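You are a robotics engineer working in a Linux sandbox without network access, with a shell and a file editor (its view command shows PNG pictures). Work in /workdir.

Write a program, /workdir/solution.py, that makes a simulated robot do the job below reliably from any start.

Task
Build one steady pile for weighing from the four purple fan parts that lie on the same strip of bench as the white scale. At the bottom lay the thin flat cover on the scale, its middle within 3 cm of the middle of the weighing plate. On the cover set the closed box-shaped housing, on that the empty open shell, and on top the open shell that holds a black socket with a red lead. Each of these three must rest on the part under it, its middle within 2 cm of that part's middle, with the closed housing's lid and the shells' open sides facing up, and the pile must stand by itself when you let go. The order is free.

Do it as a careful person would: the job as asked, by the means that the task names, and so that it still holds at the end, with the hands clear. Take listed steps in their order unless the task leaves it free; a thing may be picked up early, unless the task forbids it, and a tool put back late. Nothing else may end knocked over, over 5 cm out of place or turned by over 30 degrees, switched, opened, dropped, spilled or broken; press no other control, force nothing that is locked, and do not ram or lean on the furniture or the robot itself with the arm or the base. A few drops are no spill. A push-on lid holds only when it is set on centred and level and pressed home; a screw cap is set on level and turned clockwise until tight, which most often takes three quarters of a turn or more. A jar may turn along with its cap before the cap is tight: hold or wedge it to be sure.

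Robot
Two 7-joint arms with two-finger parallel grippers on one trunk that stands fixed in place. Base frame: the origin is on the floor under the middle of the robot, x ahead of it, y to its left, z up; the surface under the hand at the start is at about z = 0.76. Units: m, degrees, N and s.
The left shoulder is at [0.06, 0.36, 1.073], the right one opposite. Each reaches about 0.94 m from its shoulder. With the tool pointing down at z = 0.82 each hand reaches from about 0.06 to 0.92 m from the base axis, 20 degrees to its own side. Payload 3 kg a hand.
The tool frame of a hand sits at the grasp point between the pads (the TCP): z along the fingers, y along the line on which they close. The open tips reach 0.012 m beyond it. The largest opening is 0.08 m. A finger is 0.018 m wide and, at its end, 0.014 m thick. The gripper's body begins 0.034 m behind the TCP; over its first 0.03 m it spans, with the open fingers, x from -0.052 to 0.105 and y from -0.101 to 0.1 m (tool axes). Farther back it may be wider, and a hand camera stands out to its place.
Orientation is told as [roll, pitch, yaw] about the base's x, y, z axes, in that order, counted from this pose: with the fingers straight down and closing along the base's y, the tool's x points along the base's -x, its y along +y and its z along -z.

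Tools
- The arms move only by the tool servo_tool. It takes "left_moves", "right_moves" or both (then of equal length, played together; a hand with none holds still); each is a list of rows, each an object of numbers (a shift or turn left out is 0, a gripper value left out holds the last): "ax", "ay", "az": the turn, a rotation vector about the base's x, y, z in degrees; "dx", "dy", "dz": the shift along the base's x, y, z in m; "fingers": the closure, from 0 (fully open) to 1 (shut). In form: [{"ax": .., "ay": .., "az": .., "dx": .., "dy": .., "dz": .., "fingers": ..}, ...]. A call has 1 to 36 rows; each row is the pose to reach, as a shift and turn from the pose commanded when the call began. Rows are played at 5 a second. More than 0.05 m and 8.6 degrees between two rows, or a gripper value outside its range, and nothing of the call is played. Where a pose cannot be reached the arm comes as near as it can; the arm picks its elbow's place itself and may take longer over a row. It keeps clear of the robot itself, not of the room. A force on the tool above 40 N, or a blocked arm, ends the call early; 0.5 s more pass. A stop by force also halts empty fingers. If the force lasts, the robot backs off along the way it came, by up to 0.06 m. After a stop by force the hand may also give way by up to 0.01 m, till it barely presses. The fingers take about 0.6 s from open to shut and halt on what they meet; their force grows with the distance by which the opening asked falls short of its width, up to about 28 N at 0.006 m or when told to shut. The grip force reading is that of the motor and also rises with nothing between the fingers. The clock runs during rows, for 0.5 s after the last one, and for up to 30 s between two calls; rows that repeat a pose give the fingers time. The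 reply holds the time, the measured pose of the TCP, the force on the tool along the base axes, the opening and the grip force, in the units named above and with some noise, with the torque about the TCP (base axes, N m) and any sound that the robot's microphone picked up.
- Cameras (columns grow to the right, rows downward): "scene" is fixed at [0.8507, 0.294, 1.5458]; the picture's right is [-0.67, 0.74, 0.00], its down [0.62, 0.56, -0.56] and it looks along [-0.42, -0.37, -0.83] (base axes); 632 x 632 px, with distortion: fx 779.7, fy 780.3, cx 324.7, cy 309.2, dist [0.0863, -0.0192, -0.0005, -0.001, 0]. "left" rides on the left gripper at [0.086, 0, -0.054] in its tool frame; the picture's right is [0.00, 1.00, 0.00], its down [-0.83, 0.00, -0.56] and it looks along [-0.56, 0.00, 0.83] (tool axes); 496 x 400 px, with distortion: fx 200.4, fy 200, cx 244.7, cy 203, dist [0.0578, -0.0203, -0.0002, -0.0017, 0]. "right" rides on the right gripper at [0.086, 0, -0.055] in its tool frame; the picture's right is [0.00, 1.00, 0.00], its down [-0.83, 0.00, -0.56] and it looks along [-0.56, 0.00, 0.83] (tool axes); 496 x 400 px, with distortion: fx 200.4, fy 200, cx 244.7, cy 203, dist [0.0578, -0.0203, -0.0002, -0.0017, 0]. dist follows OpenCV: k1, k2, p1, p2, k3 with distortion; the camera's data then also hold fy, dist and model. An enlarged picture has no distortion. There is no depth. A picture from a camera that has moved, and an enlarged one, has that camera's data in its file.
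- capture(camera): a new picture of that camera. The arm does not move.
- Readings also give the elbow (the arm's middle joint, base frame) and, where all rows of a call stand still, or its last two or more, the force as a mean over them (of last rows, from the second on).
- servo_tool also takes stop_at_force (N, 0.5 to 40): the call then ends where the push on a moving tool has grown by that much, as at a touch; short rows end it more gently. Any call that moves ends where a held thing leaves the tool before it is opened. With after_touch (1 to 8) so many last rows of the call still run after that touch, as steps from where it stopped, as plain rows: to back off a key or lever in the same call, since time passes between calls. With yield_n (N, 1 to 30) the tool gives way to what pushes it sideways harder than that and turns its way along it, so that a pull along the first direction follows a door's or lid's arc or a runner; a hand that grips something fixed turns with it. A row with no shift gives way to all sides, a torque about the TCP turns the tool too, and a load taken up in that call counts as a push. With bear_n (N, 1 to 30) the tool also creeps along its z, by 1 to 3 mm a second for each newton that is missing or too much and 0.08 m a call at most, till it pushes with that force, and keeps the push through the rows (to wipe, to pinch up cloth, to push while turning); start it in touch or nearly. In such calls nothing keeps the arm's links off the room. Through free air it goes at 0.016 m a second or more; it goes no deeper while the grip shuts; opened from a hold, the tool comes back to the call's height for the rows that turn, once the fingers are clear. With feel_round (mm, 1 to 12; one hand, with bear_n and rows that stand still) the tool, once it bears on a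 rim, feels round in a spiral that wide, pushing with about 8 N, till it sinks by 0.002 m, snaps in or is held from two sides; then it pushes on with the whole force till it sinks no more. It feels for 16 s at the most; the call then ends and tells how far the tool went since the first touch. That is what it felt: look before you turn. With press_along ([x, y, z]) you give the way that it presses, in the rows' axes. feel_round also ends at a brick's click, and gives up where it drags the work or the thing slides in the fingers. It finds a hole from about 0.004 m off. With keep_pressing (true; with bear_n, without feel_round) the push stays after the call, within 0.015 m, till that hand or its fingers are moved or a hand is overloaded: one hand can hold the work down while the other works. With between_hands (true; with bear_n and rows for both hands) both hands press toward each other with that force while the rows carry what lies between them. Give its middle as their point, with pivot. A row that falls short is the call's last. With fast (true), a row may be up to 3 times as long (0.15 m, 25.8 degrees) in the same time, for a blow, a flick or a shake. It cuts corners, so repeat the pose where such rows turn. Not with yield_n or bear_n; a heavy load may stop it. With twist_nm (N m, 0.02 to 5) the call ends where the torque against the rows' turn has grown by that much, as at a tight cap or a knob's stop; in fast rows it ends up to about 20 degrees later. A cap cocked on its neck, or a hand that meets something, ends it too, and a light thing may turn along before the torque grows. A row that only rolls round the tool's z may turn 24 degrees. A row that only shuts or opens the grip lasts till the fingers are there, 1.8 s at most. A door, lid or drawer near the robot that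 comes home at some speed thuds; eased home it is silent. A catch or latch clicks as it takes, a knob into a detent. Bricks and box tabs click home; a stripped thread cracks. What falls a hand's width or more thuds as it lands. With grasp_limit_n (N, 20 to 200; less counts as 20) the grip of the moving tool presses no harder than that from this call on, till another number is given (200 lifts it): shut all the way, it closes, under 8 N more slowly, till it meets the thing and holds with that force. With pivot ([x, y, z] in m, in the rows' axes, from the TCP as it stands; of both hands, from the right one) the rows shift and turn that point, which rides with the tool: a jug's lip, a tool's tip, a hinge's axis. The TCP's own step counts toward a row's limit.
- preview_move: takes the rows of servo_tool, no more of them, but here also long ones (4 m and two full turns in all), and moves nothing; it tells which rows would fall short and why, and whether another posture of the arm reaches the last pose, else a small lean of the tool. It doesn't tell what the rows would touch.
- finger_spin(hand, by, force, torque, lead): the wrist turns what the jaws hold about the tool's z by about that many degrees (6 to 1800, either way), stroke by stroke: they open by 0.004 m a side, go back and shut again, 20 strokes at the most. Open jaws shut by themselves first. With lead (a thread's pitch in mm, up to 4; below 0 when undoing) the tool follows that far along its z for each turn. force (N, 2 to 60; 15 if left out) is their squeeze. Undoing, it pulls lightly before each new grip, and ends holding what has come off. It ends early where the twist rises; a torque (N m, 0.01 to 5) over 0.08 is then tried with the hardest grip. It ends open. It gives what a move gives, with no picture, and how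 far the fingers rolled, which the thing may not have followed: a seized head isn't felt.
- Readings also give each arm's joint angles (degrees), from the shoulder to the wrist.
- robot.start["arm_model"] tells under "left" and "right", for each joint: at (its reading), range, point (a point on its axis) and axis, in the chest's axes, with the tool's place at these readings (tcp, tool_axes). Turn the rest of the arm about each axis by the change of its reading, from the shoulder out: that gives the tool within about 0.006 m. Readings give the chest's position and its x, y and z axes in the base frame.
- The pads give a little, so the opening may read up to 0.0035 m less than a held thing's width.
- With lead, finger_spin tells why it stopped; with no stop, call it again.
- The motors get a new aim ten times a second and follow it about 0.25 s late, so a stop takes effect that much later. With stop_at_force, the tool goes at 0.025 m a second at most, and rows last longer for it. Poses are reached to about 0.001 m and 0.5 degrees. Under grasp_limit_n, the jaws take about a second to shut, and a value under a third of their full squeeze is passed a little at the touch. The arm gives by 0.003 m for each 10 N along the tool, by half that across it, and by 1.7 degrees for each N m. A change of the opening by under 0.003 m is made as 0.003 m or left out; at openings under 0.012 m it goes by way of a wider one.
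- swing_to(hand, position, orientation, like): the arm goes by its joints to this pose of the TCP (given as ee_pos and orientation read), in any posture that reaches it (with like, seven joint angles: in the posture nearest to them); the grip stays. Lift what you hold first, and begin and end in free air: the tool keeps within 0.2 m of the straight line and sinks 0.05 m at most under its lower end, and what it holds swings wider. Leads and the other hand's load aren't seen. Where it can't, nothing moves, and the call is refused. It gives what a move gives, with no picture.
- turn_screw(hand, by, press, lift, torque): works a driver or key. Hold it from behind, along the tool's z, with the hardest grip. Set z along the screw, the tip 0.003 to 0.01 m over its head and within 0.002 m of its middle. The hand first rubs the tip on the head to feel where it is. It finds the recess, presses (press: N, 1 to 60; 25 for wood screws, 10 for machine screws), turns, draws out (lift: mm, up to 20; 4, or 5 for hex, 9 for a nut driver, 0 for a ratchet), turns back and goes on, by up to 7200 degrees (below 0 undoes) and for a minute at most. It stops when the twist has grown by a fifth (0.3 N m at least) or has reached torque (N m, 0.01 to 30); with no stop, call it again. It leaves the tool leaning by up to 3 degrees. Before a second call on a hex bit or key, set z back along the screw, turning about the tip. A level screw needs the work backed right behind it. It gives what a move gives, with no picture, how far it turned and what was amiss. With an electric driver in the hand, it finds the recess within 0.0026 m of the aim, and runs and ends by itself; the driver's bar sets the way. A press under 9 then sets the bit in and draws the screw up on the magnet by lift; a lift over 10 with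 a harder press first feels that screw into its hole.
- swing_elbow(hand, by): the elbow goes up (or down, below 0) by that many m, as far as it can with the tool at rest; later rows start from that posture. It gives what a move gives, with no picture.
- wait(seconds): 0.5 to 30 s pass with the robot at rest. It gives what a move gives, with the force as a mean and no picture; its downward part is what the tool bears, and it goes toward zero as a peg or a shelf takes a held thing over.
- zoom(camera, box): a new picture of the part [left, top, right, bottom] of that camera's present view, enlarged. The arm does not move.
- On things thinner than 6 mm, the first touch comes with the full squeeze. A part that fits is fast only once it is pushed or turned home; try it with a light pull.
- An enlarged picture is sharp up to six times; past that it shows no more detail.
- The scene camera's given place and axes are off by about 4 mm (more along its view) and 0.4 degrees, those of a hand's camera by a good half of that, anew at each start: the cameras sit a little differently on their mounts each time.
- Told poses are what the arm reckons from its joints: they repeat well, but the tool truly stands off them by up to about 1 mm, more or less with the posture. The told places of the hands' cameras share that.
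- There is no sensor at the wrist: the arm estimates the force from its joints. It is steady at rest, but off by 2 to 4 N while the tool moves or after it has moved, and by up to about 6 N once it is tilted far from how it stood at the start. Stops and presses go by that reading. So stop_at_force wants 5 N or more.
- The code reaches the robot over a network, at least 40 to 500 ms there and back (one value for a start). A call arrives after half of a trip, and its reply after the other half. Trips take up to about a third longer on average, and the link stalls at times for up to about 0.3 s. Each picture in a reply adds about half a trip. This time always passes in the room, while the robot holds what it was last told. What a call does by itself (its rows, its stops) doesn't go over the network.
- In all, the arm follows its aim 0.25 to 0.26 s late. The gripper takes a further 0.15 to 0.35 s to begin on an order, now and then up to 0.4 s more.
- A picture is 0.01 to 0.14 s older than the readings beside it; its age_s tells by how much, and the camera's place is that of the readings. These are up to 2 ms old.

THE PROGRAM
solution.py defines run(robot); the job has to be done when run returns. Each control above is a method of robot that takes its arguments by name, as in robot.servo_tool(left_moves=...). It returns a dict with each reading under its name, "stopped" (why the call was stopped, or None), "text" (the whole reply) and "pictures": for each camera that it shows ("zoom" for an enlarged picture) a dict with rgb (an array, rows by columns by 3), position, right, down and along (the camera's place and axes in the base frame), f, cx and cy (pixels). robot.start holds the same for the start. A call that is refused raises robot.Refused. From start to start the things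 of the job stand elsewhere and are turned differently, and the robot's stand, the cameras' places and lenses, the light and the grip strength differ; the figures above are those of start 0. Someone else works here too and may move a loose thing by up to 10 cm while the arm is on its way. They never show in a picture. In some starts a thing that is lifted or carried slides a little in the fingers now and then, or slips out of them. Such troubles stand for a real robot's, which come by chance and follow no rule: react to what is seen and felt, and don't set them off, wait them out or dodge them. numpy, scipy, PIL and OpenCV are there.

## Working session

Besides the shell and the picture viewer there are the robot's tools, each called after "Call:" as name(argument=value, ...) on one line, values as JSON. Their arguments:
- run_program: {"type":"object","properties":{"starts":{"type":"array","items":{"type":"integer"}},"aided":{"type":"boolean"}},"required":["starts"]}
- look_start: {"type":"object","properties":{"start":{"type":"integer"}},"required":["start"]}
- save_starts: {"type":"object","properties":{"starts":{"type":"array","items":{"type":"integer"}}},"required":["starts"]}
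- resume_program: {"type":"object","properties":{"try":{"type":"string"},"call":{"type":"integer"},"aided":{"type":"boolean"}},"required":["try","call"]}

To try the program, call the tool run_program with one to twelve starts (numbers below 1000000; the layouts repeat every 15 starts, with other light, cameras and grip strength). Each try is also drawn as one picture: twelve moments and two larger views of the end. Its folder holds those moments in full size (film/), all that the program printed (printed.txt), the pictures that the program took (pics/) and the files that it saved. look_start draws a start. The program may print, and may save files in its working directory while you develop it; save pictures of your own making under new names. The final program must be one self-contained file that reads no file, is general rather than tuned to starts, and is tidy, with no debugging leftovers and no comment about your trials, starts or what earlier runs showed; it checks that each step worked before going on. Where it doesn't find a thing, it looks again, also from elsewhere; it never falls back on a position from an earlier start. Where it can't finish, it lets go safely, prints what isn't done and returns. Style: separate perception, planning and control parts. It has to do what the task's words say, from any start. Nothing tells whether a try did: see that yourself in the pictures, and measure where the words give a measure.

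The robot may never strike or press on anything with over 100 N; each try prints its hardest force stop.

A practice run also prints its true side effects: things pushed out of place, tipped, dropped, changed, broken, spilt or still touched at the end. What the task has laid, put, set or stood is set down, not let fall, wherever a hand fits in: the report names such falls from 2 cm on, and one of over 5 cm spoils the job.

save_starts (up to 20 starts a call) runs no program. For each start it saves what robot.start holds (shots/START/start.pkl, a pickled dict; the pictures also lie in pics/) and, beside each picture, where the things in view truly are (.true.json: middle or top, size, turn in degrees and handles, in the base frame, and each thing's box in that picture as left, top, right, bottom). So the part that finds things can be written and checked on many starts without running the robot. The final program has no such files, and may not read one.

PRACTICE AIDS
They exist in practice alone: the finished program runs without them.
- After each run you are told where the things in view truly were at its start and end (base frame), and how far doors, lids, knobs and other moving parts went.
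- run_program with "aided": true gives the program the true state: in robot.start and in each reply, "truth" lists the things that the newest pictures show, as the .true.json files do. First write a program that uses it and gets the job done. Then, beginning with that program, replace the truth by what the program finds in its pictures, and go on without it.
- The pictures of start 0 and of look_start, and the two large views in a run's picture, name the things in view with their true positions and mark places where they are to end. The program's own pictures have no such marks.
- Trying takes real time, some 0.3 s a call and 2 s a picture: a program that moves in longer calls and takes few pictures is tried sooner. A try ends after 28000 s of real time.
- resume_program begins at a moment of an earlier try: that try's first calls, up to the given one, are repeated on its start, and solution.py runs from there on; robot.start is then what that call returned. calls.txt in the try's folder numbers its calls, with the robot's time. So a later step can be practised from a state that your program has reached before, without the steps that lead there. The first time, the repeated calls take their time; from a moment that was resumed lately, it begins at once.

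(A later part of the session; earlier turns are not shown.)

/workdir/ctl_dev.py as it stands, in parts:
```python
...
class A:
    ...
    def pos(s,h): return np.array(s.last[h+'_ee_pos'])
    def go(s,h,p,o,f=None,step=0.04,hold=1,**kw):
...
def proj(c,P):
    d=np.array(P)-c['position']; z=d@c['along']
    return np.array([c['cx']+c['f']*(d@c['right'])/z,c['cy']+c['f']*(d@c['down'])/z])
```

```bash
cd /workdir; ls runs/002_start8 runs/002_start8/pics; cut -c1-400 runs/002_start8/printed.txt | head -40; cat runs/002_start8/calls.txt | cut -c1-200; python3 -c "
from PIL import Image
import glob
fs=sorted(glob.glob('runs/002_start8/pics/*zoom*.png'))
print([(f,Image.open(f).size) for f in fs])
W=Image.new('RGB',(632*2,632*2))
for i,f in enumerate(fs[:4]): W.paste(Image.open(f),(632*(i%2),632*(i//2)))
W.save('v/a.png')
W=Image.new('RGB',(496*2,400*2))
for i,f in enumerate(fs[4:8]): W.paste(Image.open(f),(496*(i%2),400*(i//2)))
W.save('v/b.png')
"
```

```text
runs/002_start8:
calls.txt
film
film.png
pics
printed.txt
solution.py

runs/002_start8/pics:
000_left.json
000_left.png
000_right.json
000_right.png
000_scene.json
000_scene.png
001_zoom.json
001_zoom.png
002_zoom.json
002_zoom.png
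003_zoom.json
003_zoom.png
004_zoom.json
004_zoom.png
006_left.json
006_left.png
007_zoom.json
007_zoom.png
010_left.json
010_left.png
011_zoom.json
011_zoom.png
015_right.json
015_right.png
016_zoom.json
016_zoom.png
018_right.json
018_right.png
019_zoom.json
019_zoom.png
[{'name': 'fan cover', 'centre': [0.605, 0.18, 0.763], 'size': [0.102, 0.044, 0.006], 'yaw': 90.0, 'tilt': 0, 'foot_top_z': [0.76, 0.766]}, {'name': 'kitchen scale pan', 'top': [0.612, -0.05, 0.778], 'size': [0.146, 0.14], 'yaw': 90.0}, {'name': 'closed fan shell', 'centre': [0.685, -0.22, 0.774], 'size': [0.105, 0.044, 0.027], 'yaw': 90.0, 'tilt': 0, 'foot_top_z': [0.76, 0.787]}, {'name': 'fan sh
{'position': array([ 1.1489, -0.3495,  1.3223]), 'right': array([0.4293, 0.9032, 0.    ]), 'down': array([ 0.5123, -0.2435, -0.8235]), 'along': array([-0.7438,  0.3535, -0.5673]), 'f': 3744.1, 'cx': -683.3, 'cy': 101.1, 'age_s': 0.045, 'rgb': (632, 632, 3)}
{'position': array([ 1.1489, -0.3495,  1.3223]), 'right': array([0.4293, 0.9032, 0.    ]), 'down': array([ 0.5123, -0.2435, -0.8235]), 'along': array([-0.7438,  0.3535, -0.5673]), 'f': 3749.2, 'cx': 755.9, 'cy': -649.0, 'age_s': 0.081, 'rgb': (632, 632, 3)}
{'position': array([ 1.1489, -0.3495,  1.3223]), 'right': array([0.4293, 0.9032, 0.    ]), 'down': array([ 0.5123, -0.2435, -0.8235]), 'along': array([-0.7438,  0.3535, -0.5673]), 'f': 3751.8, 'cx': -700.3, 'cy': -130.6, 'age_s': 0.077, 'rgb': (632, 632, 3)}
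{'position': array([ 1.1489, -0.3495,  1.3223]), 'right': array([0.4293, 0.9032, 0.    ]), 'down': array([ 0.5123, -0.2435, -0.8235]), 'along': array([-0.7438,  0.3535, -0.5673]), 'f': 3761.9, 'cx': 1348.9, 'cy': -445.1, 'age_s': 0.083, 'rgb': (632, 632, 3)}
5.31 times; it has an f, cx and cy of its own
go left [0.605 0.18  0.87 ] [0, 0, -90] -> 3.8 [0.6056, 0.1801, 0.8694] [0.0, -0.1, -90.1] [0.4, 3.1, 2.7] 0.08 0.2 [7.8, 21.8, 10.4, 122.1, -6.3, 36.6, -67.5] None []
time: 3.8
left_ee_pos: [0.6056, 0.1801, 0.8694]
left_orientation: [0.0, -0.1, -90.1]
left_force: [0.4, 3.1, 2.7]
left_torque: [-0.31, 0.15, 0.05]
left_finger_gap: 0.08
left_grasp_force: 0.2
left_joint angles: [7.8, 21.8, 10.4, 122.1, -6.3, 36.6, -67.5]
left_elbow: [0.2489, 0.3189, 1.3361]
right_ee_pos: [0.4613, -0.2644, 0.9879]
right_orientation: [0.0, 0.0, 0.1]
right_force: [1.6, -1.5, -1.4]
right_torque: [0.16, 0.16, -0.05]
right_finger_gap: 0.08
right_grasp_force: 0.1
right_joint angles: [6.0, -16.7, 7.5, 150.1, 2.9, 46.5, 11.1]
right_elbow: [0.0467, -0.3511, 1.399]
left joints allow a turn about the tool's z of: [170.0, -230.0]
chest position: [-0.0, 0.0001, 1.073]
chest axes: [[1.0, 0.0, 0.0], [0.0, 1.0, 0.0], [0.0, 0.0, 1.0]]
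{'position': array([0.6055, 0.2659, 0.9235]), 'right': array([ 1.e+00, -7.e-04,  8.e-04]), 'down': array([-0.0011, -0.8262,  0.5634]), 'along': array([ 2.000e-04, -5.634e-01, -8.263e-01]), 'f': 497.7, 'cx': 249.2, 'cy': 250.4, 'age_s': 0.025, 'rgb': (394, 496, 3)}
go left [0.685 0.12  0.87 ] [0, 0, -90] -> 5.4 [0.6846, 0.1199, 0.8707] [0.0, -0.1, -90.0] [1.7, -1.4, 2.2] 0.08 0.1 [12.0, 35.2, 10.2, 99.2, -8.0, 46.2, -64.1] None []
time: 5.4
left_ee_pos: [0.6846, 0.1199, 0.8707]
left_orientation: [0.0, -0.1, -90.0]
left_force: [1.7, -1.4, 2.2]
left_torque: [0.17, 0.24, -0.07]
left_finger_gap: 0.08
left_grasp_force: 0.1
left_joint angles: [12.0, 35.2, 10.2, 99.2, -8.0, 46.2, -64.1]
left_elbow: [0.3003, 0.2942, 1.2839]
right_ee_pos: [0.4613, -0.2646, 0.9879]
right_orientation: [0.0, 0.0, 0.1]
1 0.1 s zoom
2 0.3 s zoom
3 0.4 s zoom
4 0.6 s zoom
5 3.8 s servo_tool
6 3.9 s capture
7 4.0 s zoom
8 5.4 s servo_tool
9 5.5 s capture
10 5.6 s zoom
11 8.2 s servo_tool
12 11.4 s servo_tool
13 11.5 s capture
14 11.6 s zoom
15 13.2 s servo_tool
16 13.3 s capture
17 13.4 s zoom
[('runs/002_start8/pics/001_zoom.png', (632, 632)), ('runs/002_start8/pics/002_zoom.png', (632, 632)), ('runs/002_start8/pics/003_zoom.png', (632, 632)), ('runs/002_start8/pics/004_zoom.png', (632, 632)), ('runs/002_start8/pics/007_zoom.png', (496, 394)), ('runs/002_start8/pics/011_zoom.png', (496, 394)), ('runs/002_start8/pics/016_zoom.png', (496, 394)), ('runs/002_start8/pics/019_zoom.png', (496, 394))]
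```

View /workdir/v/a.png

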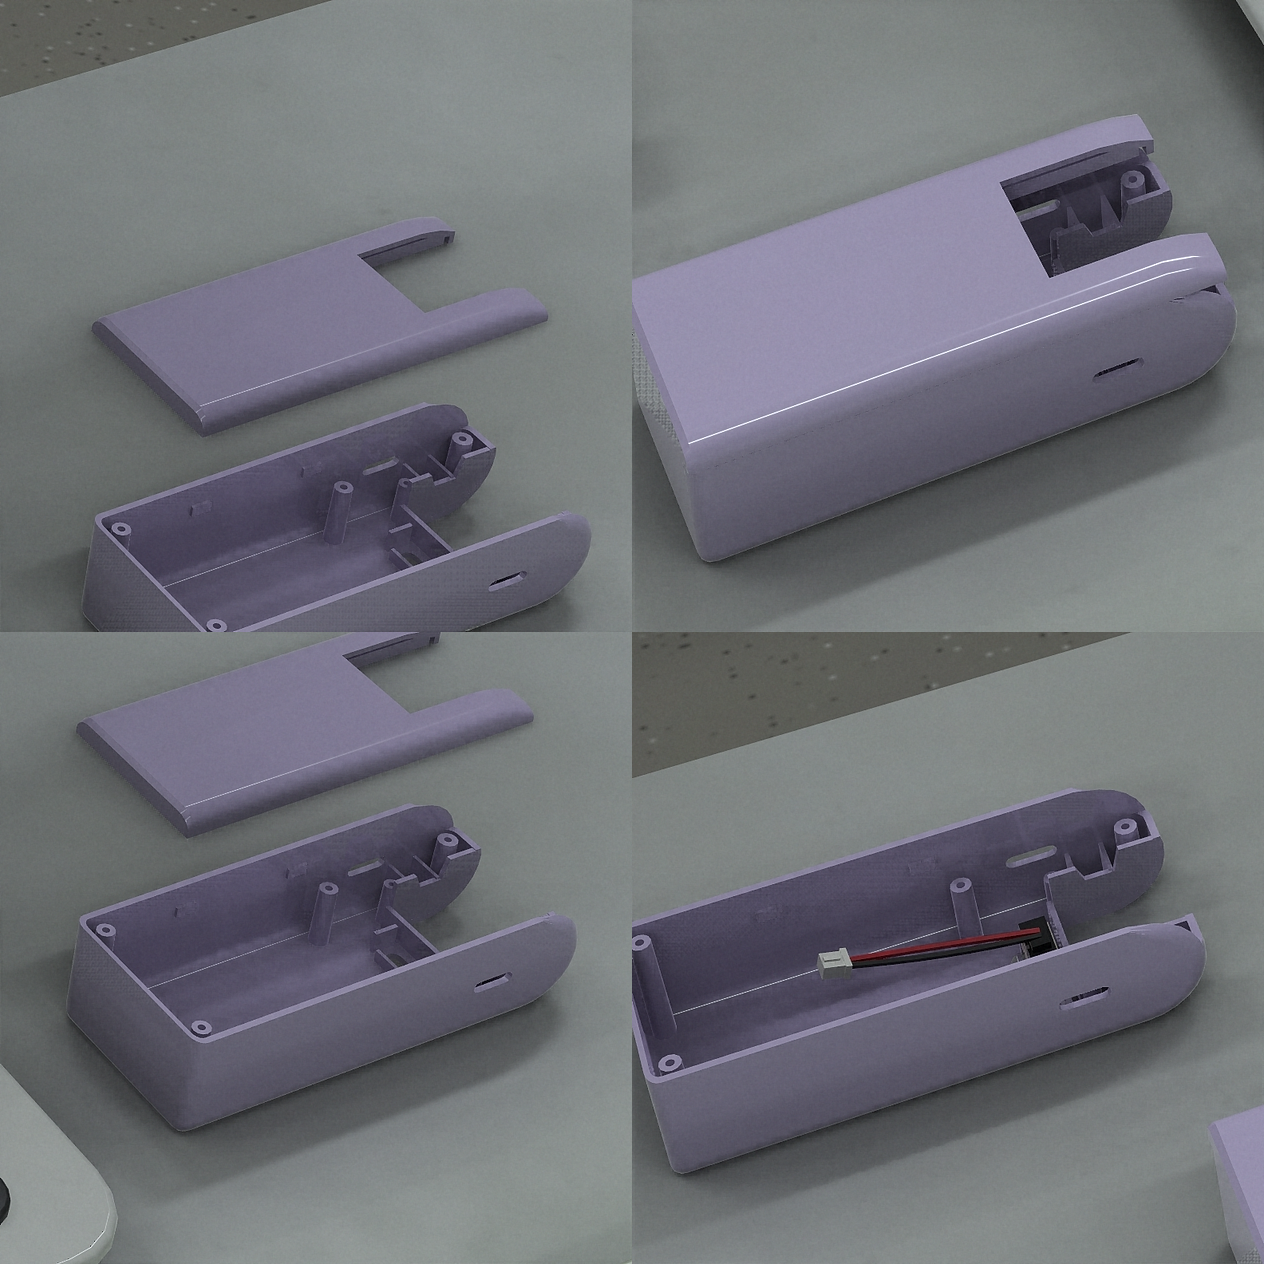

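View /workdir/v/b.png

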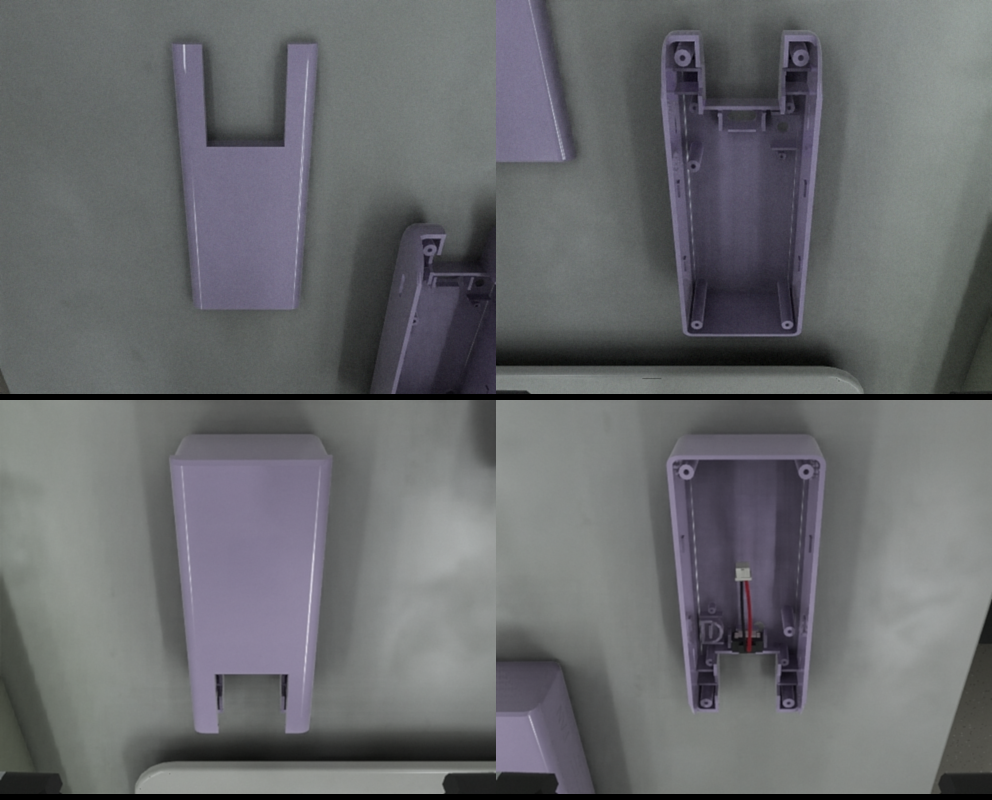

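```bash
cd /workdir; cat ctl_dev.py > solution.py; cat >> solution.py <<'EOF'
def show(a,tag):
    for t in a.last['truth']:
        if 'fan' in t['name']: print('   ',tag,t['name'],t['centre'],t['yaw'],t['tilt'],t['foot_top_z'])
def run(robot):
    a=A(robot)
    th=robot.start['truth']
    def find(n): return [np.array(t['centre']) for t in th if t['name']==n and t['centre'][2]<0.785][0]
    pan=[np.array(t['top']) for t in th if 'pan' in t['name']][0]
    sc=robot.start['pictures']['scene']
    def zs(p,r=70):
        u,v=proj(sc,p); z=robot.zoom(camera='scene',box=[int(u-r),int(v-r),int(u+r),int(v+r)])
        for t in z['truth']:
            if 'fan' in t['name']: print('   ',t['name'],t['centre'],t['yaw'],t['tilt'],t['foot_top_z'])
    top=pan[2]
    for n,h,yaw,H,gz in [('fan cover','left',-90,0.0058,0.0008),('closed fan shell','right',90,0.033,0.005),('fan shell','left',-90,0.027,0.005),('wired fan shell','right',90,0.027,0.005)]:
        p=find(n); o=[0,0,yaw]
        x,y=p[0],p[1]-0.005
        a.go(h,[x,y,0.85],o,f=0.2)
        a.go(h,[x,y,0.78],o,step=0.02)
        if n=='fan cover':
            a.go(h,[x,y,0.765],o,step=0.002,stop_at_force=6)
            z=a.pos(h)[2]
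            a.last=robot.wait(seconds=0.5); print(a.last[h+'_force'],a.pos(h))
        a.go(h,[x,y,0.772+gz],o,step=0.01)
        a.go(h,a.pos(h),o,f=1,hold=4,grasp_limit_n=20)
        zg=a.pos(h)[2]-0.76
        zs(p)
        a.go(h,[x,y,top+zg+0.02],o,step=0.02)
        robot.capture(camera=h)
        a.go(h,[pan[0],pan[1]-0.005,top+zg+0.02],o,step=0.03)
        zs([pan[0],pan[1],top])
        a.go(h,[pan[0],pan[1]-0.005,top+zg+0.004],o,step=0.01)
        a.go(h,[pan[0],pan[1]-0.005,top+zg-0.006],o,step=0.001,stop_at_force=5)
        print('expected',top+zg)
        a.last=robot.wait(seconds=0.5); print(a.last[h+'_force'],a.pos(h))
        a.go(h,a.pos(h),o,f=0.2,hold=3)
        a.go(h,a.pos(h)+[0,0,0.08],o,step=0.02)
        a.go(h,[0.5,0.3 if h=='left' else -0.35,0.98],o)
        top+=H
        zs([pan[0],pan[1],top])
EOF
```

```text
(no output)
```

Call:
run_program(starts=[8], aided=true)

```text
start 8: the program ran to its end; ended at 89 s after 66 calls; force stops 0; side effects: none; picture: runs/003_start8/film.png
truly, at the start (base frame, m): fan cover middle [0.605, 0.18, 0.763], turned 90.0 degrees; kitchen scale pan top [0.612, -0.05, 0.778], turned 90.0 degrees; closed fan shell middle [0.685, -0.22, 0.774], turned 90.0 degrees; fan shell middle [0.685, 0.12, 0.774], turned 90.0 degrees; fan cover middle [0.685, -0.221, 0.79], turned 90.0 degrees; wired fan shell middle [0.585, -0.31, 0.774], turned 90.0 degrees; socket lead middle [0.586, -0.312, 0.779], turned to -80.0 degrees (shut 0.0, open 105.0); charging socket middle [0.585, -0.286, 0.766], turned 90.0 degrees; small button middle [0.599, -0.29, 0.764], turned 90.0 degrees; belt speed dial middle [0.614, 0.415, 0.827], turned to 0.0 degrees (shut -60.0, open 60.0); belt direction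 switch middle [0.684, 0.412, 0.827], turned to 0.0 degrees (shut 0.0, open 60.0); kitchen scale middle [0.63, -0.05, 0.769], turned 90.0 degrees; belt mains switch middle [0.684, 0.478, 0.827], turned to 60.0 degrees (shut 0.0, open 60.0); marker pen middle [0.665, -0.47, 0.769], turned 90.0 degrees; belt stop button middle [0.618, 0.525, 0.825], slid to -0.0 (shut 0.0, open 0.004); kitchen scale tare button middle [0.716, 0.005, 0.779], slid to -0.0 (shut 0.0, open 0.002)
truly, at the end (base frame, m): fan cover middle [0.557, -0.063, 0.781], turned 67.0 degrees; kitchen scale pan top [0.613, -0.05, 0.778], turned 90.0 degrees; closed fan shell middle [0.534, -0.172, 0.783], turned 112.0 degrees; fan shell middle [0.619, -0.051, 0.792], turned 86.0 degrees; fan cover middle [0.526, -0.176, 0.797], turned 112.0 degrees; wired fan shell middle [0.62, -0.046, 0.817], turned 88.0 degrees; marker pen middle [0.665, -0.47, 0.769], turned 90.0 degrees; socket lead middle [0.622, -0.048, 0.822], turned to -80.8 degrees (shut 0.0, open 105.0); charging socket middle [0.618, -0.023, 0.807], turned 88.0 degrees; kitchen scale middle [0.631, -0.05, 0.769], turned 90.0 degrees; kitchen scale tare button middle [0.717, 0.005, 0.779], slid to -0.0 (shut 0.0, open 0.002)
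truly, parts that move: socket lead turns from 0 (shut) to 105 (open) degrees: -80 at the start, -80.8 to -80 on the way, -80.8 at the end; belt speed dial turns from -60 (shut) to 60 (open) degrees: 0 at the start, 0 to 0 on the way, 0 at the end; belt direction switch turns from 0 (shut) to 60 (open) degrees: 0 at the start, 0 to 0 on the way, 0 at the end; belt mains switch turns from 0 (shut) to 60 (open) degrees: 60 at the start, 60 to 60 on the way, 60 at the end; belt stop button slides from 0 (shut) to 4 (open) mm: -0 at the start, -0 to -0 on the way, -0 at the end; kitchen scale tare button slides from 0 (shut) to 2 (open) mm: -0 at the start, -0 to -0 on the way, -0 at the end
 0.0644 0.1 [-1.1, 28.5, 5.1, 130.4, -6.5, 21.3, -80.7] None []
go right [ 0.5846 -0.3151  0.7766] [0, 0, 90] -> 73.7 [0.5847, -0.3156, 0.7765] [0.2, 0.3, 89.7] [1.3, 1.1, -3.2] 0.0433 20.0 [-0.6, 28.5, 4.6, 130.2, -6.7, 21.7, -79.9] None []
    fan cover [0.557, -0.063, 0.781] 67.0 0 [0.778, 0.784]
    closed fan shell [0.534, -0.172, 0.783] 112.0 33 [0.759, 0.806]
    fan shell [0.616, -0.051, 0.793] 87.0 5 [0.778, 0.809]
    fan cover [0.526, -0.176, 0.797] 112.0 33 [0.782, 0.811]
    wired fan shell [0.585, -0.31, 0.774] 90.0 0 [0.76, 0.787]
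go right [ 0.585  -0.315   0.8803] [0, 0, 90] -> 75.8 [0.5851, -0.3152, 0.8806] [-0.1, -0.1, 90.2] [1.1, 0.9, -1.9] 0.0433 20.1 [-3.2, 14.0, 7.9, 132.2, -3.2, 33.8, -83.1] None []
go right [ 0.612  -0.055   0.8803] [0, 0, 90] -> 78.5 [0.6116, -0.0548, 0.8801] [-0.1, -0.1, 90.2] [-0.2, -0.4, -2.0] 0.0433 19.3 [16.5, 28.7, 13.2, 109.3, -9.2, 42.8, -55.3] None []
    fan cover [0.557, -0.063, 0.781] 67.0 0 [0.778, 0.784]
    closed fan shell [0.534, -0.172, 0.783] 112.0 33 [0.759, 0.806]
    fan shell [0.616, -0.051, 0.793] 87.0 5 [0.778, 0.809]
    fan cover [0.526, -0.176, 0.797] 112.0 33 [0.782, 0.811]
    wired fan shell [0.612, -0.049, 0.877] 90.0 0 [0.863, 0.891]
go right [ 0.612  -0.055   0.8643] [0, 0, 90] -> 79.8 [0.6117, -0.0548, 0.8644] [-0.1, -0.2, 89.7] [1.9, 0.5, -1.5] 0.0433 19.9 [16.8, 30.3, 12.8, 109.3, -9.7, 41.2, -54.5] None []
go right [ 0.612  -0.055   0.8543] [0, 0, 90] -> 82.8 [0.6126, -0.0547, 0.8544] [0.1, 0.3, 90.2] [0.3, -0.1, -1.5] 0.0433 19.5 [17.1, 31.6, 12.5, 108.7, -10.4, 40.9, -54.5] None []
expected 0.8603000000000001
[0.4, -0.1, -1.5] [ 0.6126 -0.0546  0.8544]
go right [ 0.6126 -0.0546  0.8544] [0, 0, 90] -> 85.2 [0.6122, -0.055, 0.8542] [-0.1, 0.0, 89.8] [1.1, -0.1, -1.1] 0.0644 0.1 [17.0, 31.5, 12.6, 109.0, -10.2, 40.5, -54.4] None []
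go right [ 0.6122 -0.055   0.9342] [0, 0, 90] -> 86.8 [0.6122, -0.055, 0.934] [-0.1, 0.0, 89.8] [0.8, -0.1, -1.2] 0.0644 0.1 [15.6, 23.7, 14.4, 108.1, -7.7, 49.1, -55.9] None []
go right [ 0.5  -0.35  0.98] [0, 0, 90] -> 89.3 [0.5, -0.3497, 0.9804] [0.4, -0.1, 89.9] [1.9, 0.4, -2.8] 0.0644 0.1 [-2.3, -10.7, 3.7, 145.3, 1.1, 45.9, -89.4] None []
    fan cover [0.557, -0.063, 0.781] 67.0 0 [0.778, 0.784]
    closed fan shell [0.534, -0.172, 0.783] 112.0 33 [0.759, 0.806]
    fan shell [0.619, -0.051, 0.792] 86.0 0 [0.778, 0.805]
    fan cover [0.526, -0.176, 0.797] 112.0 33 [0.782, 0.811]
    wired fan shell [0.62, -0.046, 0.817] 88.0 18 [0.792, 0.843]
```

```bash
cd /workdir; cut -c1-200 runs/003_start8/printed.txt | sed 's/\[[-0-9., ]*\] None \[\]//' | head -75
```

```text
go left [0.605 0.175 0.85 ] [0, 0, -90] -> 3.2 [0.6051, 0.1752, 0.8497] [-0.3, 0.0, -89.9] [-0.7, 0.2, 1.9] 0.064 0.2 
go left [0.605 0.175 0.78 ] [0, 0, -90] -> 4.8 [0.605, 0.1741, 0.7803] [0.1, -0.2, -89.8] [2.5, 0.7, 2.4] 0.064 0.0 
go left [0.605 0.175 0.765] [0, 0, -90] -> 6.6 [0.6053, 0.1756, 0.7721] [0.1, 0.1, -90.1] [1.8, -1.3, 5.0] 0.064 0.1 [9.5, 34.5, 8.4, 119.9, -11.2, 26.3, -63.7] stopped in row 6 (left hand): the force
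[1.6, -1.3, 5.2] [0.6053 0.1755 0.7722]
go left [0.605  0.175  0.7728] [0, 0, -90] -> 8.7 [0.6047, 0.1744, 0.7724] [0.2, 0.1, -90.2] [2.4, -1.8, 3.9] 0.064 0.0 
go left [0.6047 0.1744 0.7724] [0, 0, -90] -> 10.2 [0.6047, 0.1745, 0.7727] [0.0, -0.3, -89.6] [1.9, -1.0, 3.3] 0.0429 19.2 
    fan cover [0.605, 0.18, 0.763] 90.0 0 [0.76, 0.766]
    closed fan shell [0.685, -0.22, 0.774] 90.0 0 [0.76, 0.787]
    fan shell [0.685, 0.12, 0.774] 90.0 0 [0.76, 0.787]
    fan cover [0.685, -0.221, 0.79] 90.0 0 [0.787, 0.793]
    wired fan shell [0.585, -0.31, 0.774] 90.0 0 [0.76, 0.787]
go left [0.605  0.175  0.8107] [0, 0, -90] -> 11.6 [0.6051, 0.1754, 0.8109] [-0.3, 0.3, -90.1] [0.8, -0.2, 2.1] 0.0429 18.3 
go left [ 0.612  -0.055   0.8107] [0, 0, -90] -> 14.1 [0.6111, -0.0264, 0.8108] [0.3, -0.1, -90.0] [3.1, 1.1, 0.2] 0.0152 0.1 [24.6, 42.3, 11.6, 97.6, -11.9, 41.0, -47.7] stopped in row 8 (left hand):
    fan cover [0.61, 0.025, 0.781] 90.0 0 [0.778, 0.784]
    closed fan shell [0.685, -0.22, 0.774] 90.0 0 [0.76, 0.787]
    fan shell [0.685, 0.12, 0.774] 90.0 0 [0.76, 0.787]
    fan cover [0.685, -0.221, 0.79] 90.0 0 [0.787, 0.793]
    wired fan shell [0.585, -0.31, 0.774] 90.0 0 [0.76, 0.787]
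go left [ 0.612  -0.055   0.7947] [0, 0, -90] -> 15.8 [0.612, -0.0551, 0.7945] [0.1, 0.0, -90.0] [1.5, 1.2, 1.1] 0.0 15.1 
go left [ 0.612  -0.055   0.7847] [0, 0, -90] -> 17.9 [0.6117, -0.0554, 0.7902] [0.1, 0.0, -90.0] [1.2, 0.6, 4.0] 0.0 15.4 [27.1, 47.4, 11.3, 91.7, -12.5, 42.1, -45.8] stopped in row 8 (left hand): th
expected 0.7907000000000001
[1.2, 0.7, 3.8] [ 0.6118 -0.0554  0.7902]
go left [ 0.6118 -0.0554  0.7902] [0, 0, -90] -> 20.4 [0.6122, -0.0545, 0.7904] [-0.1, 0.1, -90.0] [3.1, -0.2, 3.0] 0.064 0.1 
go left [ 0.6122 -0.0545  0.8704] [0, 0, -90] -> 21.9 [0.6118, -0.0549, 0.8699] [-0.2, 0.1, -90.0] [2.4, -0.6, 0.8] 0.064 0.0 
go left [0.5  0.3  0.98] [0, 0, -90] -> 24.7 [0.5, 0.2999, 0.9799] [0.2, -0.2, -90.1] [1.5, 0.7, 1.4] 0.064 0.1 
    fan cover [0.611, 0.024, 0.781] 90.0 0 [0.778, 0.784]
    closed fan shell [0.685, -0.22, 0.774] 90.0 0 [0.76, 0.787]
    fan shell [0.685, 0.12, 0.774] 90.0 0 [0.76, 0.787]
    fan cover [0.685, -0.221, 0.79] 90.0 0 [0.787, 0.793]
    wired fan shell [0.585, -0.31, 0.774] 90.0 0 [0.76, 0.787]
go right [ 0.685 -0.225  0.85 ] [0, 0, 90] -> 28.0 [0.6851, -0.2262, 0.8495] [0.0, -0.2, 89.9] [1.3, 0.6, -1.0] 0.064 0.1 
go right [ 0.685 -0.225  0.78 ] [0, 0, 90] -> 29.6 [0.6849, -0.2239, 0.7801] [0.3, 0.2, 90.3] [0.7, 0.4, -0.6] 0.064 0.0 
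go right [ 0.685 -0.225  0.777] [0, 0, 90] -> 30.6 [0.6847, -0.2252, 0.7773] [-0.4, 0.0, 89.7] [0.3, 0.2, -1.7] 0.064 0.1 
go right [ 0.6847 -0.2252  0.7773] [0, 0, 90] -> 32.1 [0.685, -0.2256, 0.7774] [0.1, -0.2, 90.2] [0.0, 1.6, 0.3] 0.0437 20.5 
    fan cover [0.611, 0.024, 0.781] 90.0 0 [0.778, 0.784]
    closed fan shell [0.685, -0.22, 0.774] 90.0 0 [0.76, 0.787]
    fan shell [0.685, 0.12, 0.774] 90.0 0 [0.76, 0.787]
    fan cover [0.685, -0.221, 0.79] 90.0 0 [0.787, 0.793]
    wired fan shell [0.585, -0.31, 0.774] 90.0 0 [0.76, 0.787]
go right [ 0.685  -0.225   0.8212] [0, 0, 90] -> 33.6 [0.6846, -0.2249, 0.8213] [0.1, 0.2, 89.7] [1.9, 0.3, -1.0] 0.0433 19.1 
go right [ 0.612  -0.055   0.8212] [0, 0, 90] -> 36.0 [0.6119, -0.0543, 0.821] [-0.3, 0.0, 90.2] [0.2, -0.8, -0.8] 0.0433 19.7 
    fan cover [0.611, 0.024, 0.781] 90.0 0 [0.778, 0.784]
    closed fan shell [0.612, -0.049, 0.817] 90.0 0 [0.803, 0.831]
    fan shell [0.685, 0.12, 0.774] 90.0 0 [0.76, 0.787]
    fan cover [0.612, -0.05, 0.834] 90.0 0 [0.83, 0.837]
    wired fan shell [0.585, -0.31, 0.774] 90.0 0 [0.76, 0.787]
go right [ 0.612  -0.055   0.8052] [0, 0, 90] -> 37.3 [0.6128, -0.0554, 0.8052] [0.1, -0.3, 90.2] [1.2, 0.0, -1.5] 0.0433 19.7 
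go right [ 0.612  -0.055   0.7952] [0, 0, 90] -> 39.5 [0.6126, -0.0549, 0.8015] [0.0, -0.3, 89.8] [0.5, 0.9, -1.5] 0.0433 19.5 [16.9, 37.7, 12.3, 108.0, -12.5, 35.5, -52.9] stopped in row 8 (right han
expected 0.8012
[0.3, -0.9, -1.3] [ 0.6127 -0.0549  0.8018]
go right [ 0.6127 -0.0549  0.8018] [0, 0, 90] -> 42.0 [0.6127, -0.0549, 0.8017] [0.2, 0.1, 89.8] [0.3, -0.7, -2.5] 0.0644 0.1 
go right [ 0.6127 -0.0549  0.8817] [0, 0, 90] -> 43.6 [0.6123, -0.0552, 0.8819] [-0.3, 0.2, 90.1] [0.0, -0.9, -1.3] 0.0644 0.0 
go right [ 0.5  -0.35  0.98] [0, 0, 90] -> 46.1 [0.4997, -0.3498, 0.9791] [-0.1, -0.1, 90.2] [0.8, 0.2, -2.2] 0.0644 0.0 
    fan cover [0.612, 0.025, 0.781] 90.0 0 [0.778, 0.784]
    closed fan shell [0.613, -0.051, 0.796] 90.0 5 [0.778, 0.813]
    fan shell [0.685, 0.12, 0.774] 90.0 0 [0.76, 0.787]
    fan cover [0.613, -0.054, 0.812] 90.0 5 [0.805, 0.819]
    wired fan shell [0.585, -0.31, 0.774] 90.0 0 [0.76, 0.787]
go left [0.685 0.115 0.85 ] [0, 0, -90] -> 48.7 [0.6841, 0.1149, 0.8501] [0.0, -0.1, -90.1] [2.0, -0.4, 0.9] 0.064 0.0 
go left [0.685 0.115 0.78 ] [0, 0, -90] -> 50.2 [0.6854, 0.1152, 0.7797] [0.1, -0.2, -90.1] [2.8, 1.0, 3.8] 0.064 0.1 
go left [0.685 0.115 0.777] [0, 0, -90] -> 51.2 [0.6853, 0.1147, 0.7771] [-0.1, 0.5, -89.6] [0.9, -0.2, 3.4] 0.064 0.1 
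go left [0.6853 0.1147 0.7771] [0, 0, -90] -> 52.8 [0.6853, 0.115, 0.7771] [0.1, 0.0, -90.1] [0.6, -0.3, 3.0] 0.0433 19.5 
    fan cover [0.612, 0.025, 0.781] 90.0 0 [0.778, 0.784]
    closed fan shell [0.613, -0.051, 0.796] 90.0 5 [0.778, 0.813]
    fan shell [0.686, 0.12, 0.774] 90.0 0 [0.76, 0.787]
    fan cover [0.613, -0.054, 0.812] 90.0 5 [0.805, 0.819]
    wired fan shell [0.585, -0.31, 0.774] 90.0 0 [0.76, 0.787]
go left [0.685  0.115  0.8539] [0, 0, -90] -> 54.5 [0.6849, 0.1155, 0.8539] [0.1, 0.0, -90.1] [2.3, -0.5, -0.3] 0.0429 17.2 
go left [ 0.612  -0.055   0.8539] [0, 0, -90] -> 56.8 [0.6123, -0.056, 0.8544] [-0.1, -0.3, -90.2] [1.0, 1.0, 1.7] 0.0429 17.4 
    fan cover [0.579, -0.065, 0.781] 73.0 0 [0.778, 0.784]
    closed fan shell [0.559, -0.138, 0.795] 73.0 7 [0.775, 0.814]
    fan shell [0.612, -0.051, 0.83] 90.0 1 [0.816, 0.845]
    fan cover [0.558, -0.141, 0.811] 73.0 7 [0.802, 0.82]
    wired fan shell [0.585, -0.31, 0.774] 90.0 0 [0.76, 0.787]
go left [ 0.612  -0.055   0.8379] [0, 0, -90] -> 58.1 [0.6118, -0.0548, 0.8373] [0.2, 0.1, -89.6] [-1.3, 1.3, 1.9] 0.0429 17.4 
```

View /workdir/runs/003_start8/film.png

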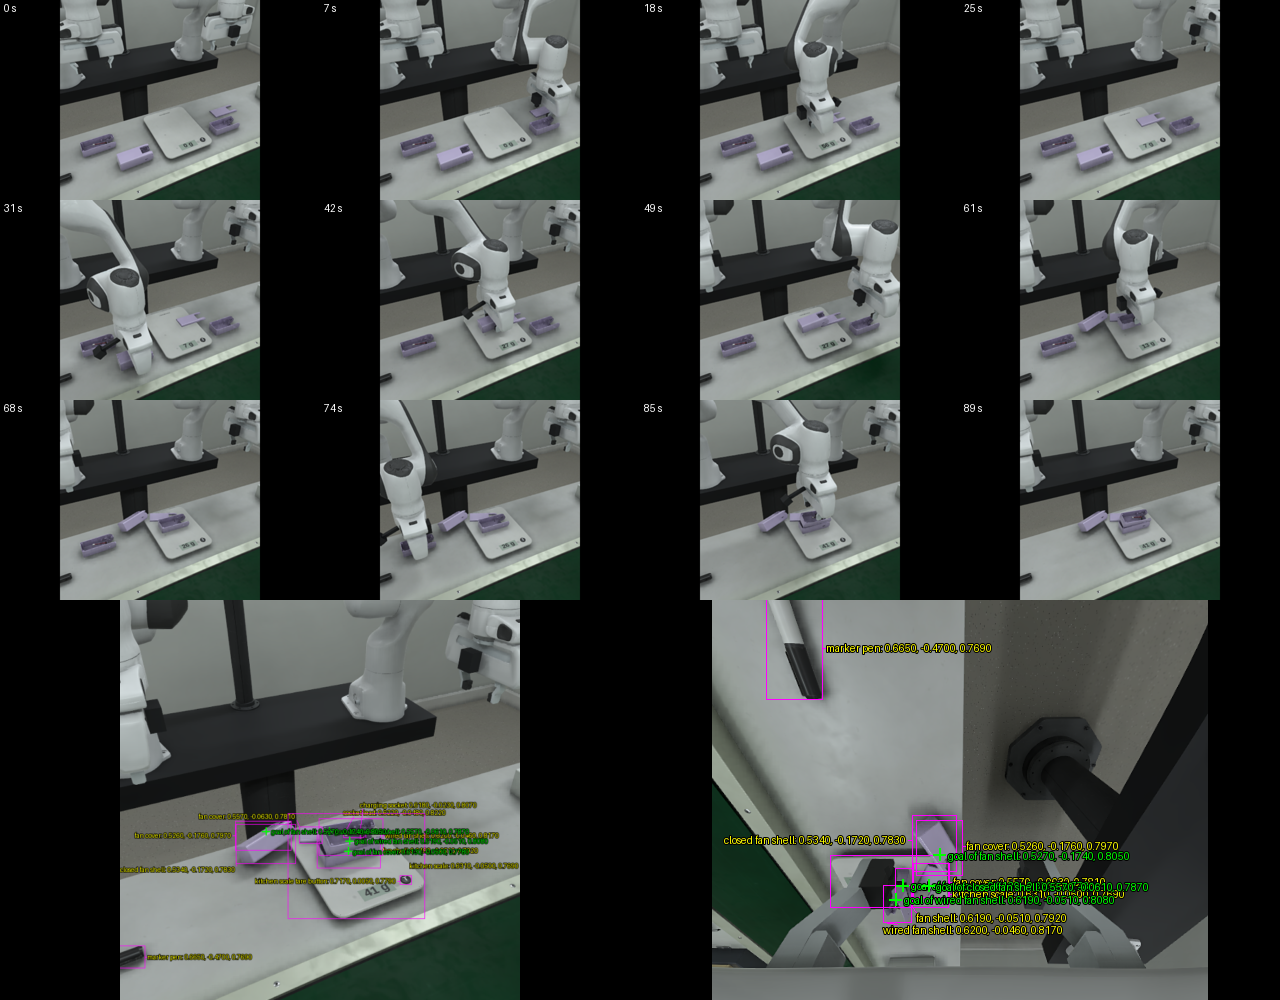

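```bash
cd /workdir; grep "left the\|stopped in" runs/003_start8/printed.txt | sed 's/.*stopped in/stopped in/' | head; sed -i "s/^        print('go'.*/        if L['stopped']: print('STOP',L['time'],L[h+'_ee_pos'],L[h+'_finger_gap'],L['stopped'][:90])/" ctl_dev.py; cat ctl_dev.py > solution.py; cat >> solution.py <<'EOF'
def run(robot):
    a=A(robot)
    def truth(): return robot.capture(camera='scene')['truth']
    def find(th,n):
        c=[t for t in th if t['name']==n]
        if n=='fan cover':
            k=[t for t in th if t['name']=='closed fan shell'][0]
            c.sort(key=lambda t:-np.linalg.norm(np.array(t['centre'])-k['centre']-[0,0,0.016]))
        return c[0]
    top=0.778
    for n,h,yaw,H,gz in [('fan cover','left',-90,0.0058,0.0008),('closed fan shell','right',90,0.033,0.003),('fan shell','left',-90,0.027,0.003),('wired fan shell','right',90,0.027,0.003)]:
      for attempt in range(3):
        th=truth(); t=find(th,n); p=np.array(t['centre']); o=[0,0,yaw+(t['yaw']-90+90)%180-90]
        print(n,attempt,t['centre'],t['yaw'],t['tilt'])
        a.go(h,[p[0],p[1],0.88],o,f=0.2)
        th=robot.capture(camera=h)['truth']+th; t=[u for u in th if u['name']==n and abs(u['centre'][2]-p[2])<0.004][0]
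        if np.linalg.norm(p-t['centre'])>0.002: print('  MOVED',t['centre'],t['yaw'])
        p=np.array(t['centre']); o=[0,0,yaw+(t['yaw']-90+90)%180-90]
        pan=[np.array(t['top']) for t in th if 'pan' in t['name']][0]
        x,y=p[0],p[1]-0.005; z0=t['foot_top_z'][0]
        a.go(h,[x,y,0.86],o)
        a.go(h,[x,y,z0+0.012+gz],o,step=0.02)
        a.go(h,a.pos(h),o,f=1,hold=4)
        zg=a.pos(h)[2]-z0
        def rel(tag):
            c=[u for u in a.last['truth'] if u['name']==n]
            c.sort(key=lambda u:np.linalg.norm(a.pos(h)-u['centre']))
            u=c[0]
            print('   ',tag,a.last['time'],np.round(a.pos(h),3),'rel',np.round((u['centre']-a.pos(h))*1000),u['yaw'],u['tilt'],a.last[h+'_finger_gap'],a.last[h+'_grasp_force'])
        rel('grip')
        o=[0,0,yaw]
        A_=np.array([x,y,top+zg+0.035]); B=np.array([pan[0],pan[1]-0.005,top+zg+0.035])
        lost=False
        for q in [[x,y,z0+zg+0.02],A_,A_*.67+B*.33,A_*.33+B*.67,B,B-[0,0,0.025]]:
            a.go(h,q,o,step=0.02); rel('carry')
            if a.last[h+'_finger_gap']<0.035: lost=True; break
        if not lost:
            a.go(h,B-[0,0,0.04],o,step=0.002,stop_at_force=5); rel('touch')
        a.go(h,a.pos(h),o,f=0.2,hold=3)
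        a.go(h,a.pos(h)+[0,0,0.08],o,step=0.02)
        a.go(h,[0.5,0.3 if h=='left' else -0.35,0.98],o)
        if not lost: break
      top+=H
    for t in truth():
        if 'fan' in t['name']: print('END',t['name'],t['centre'],t['yaw'],t['tilt'],t['foot_top_z'])
EOF
```

```text
stopped in row 6 (left hand): the force on the tool changed by as much as was asked; the commanded pose now lies on the row's line, as far along as the tool got []
stopped in row 8 (left hand): the held thing left the tool; the commanded pose is now the measured one []
stopped in row 8 (left hand): the force on the tool changed by as much as was asked; the commanded pose now lies on the row's line, as far along as the tool got []
stopped in row 8 (right hand): the force on the tool changed by as much as was asked; the commanded pose now lies on the row's line, as far along as the tool got []
```

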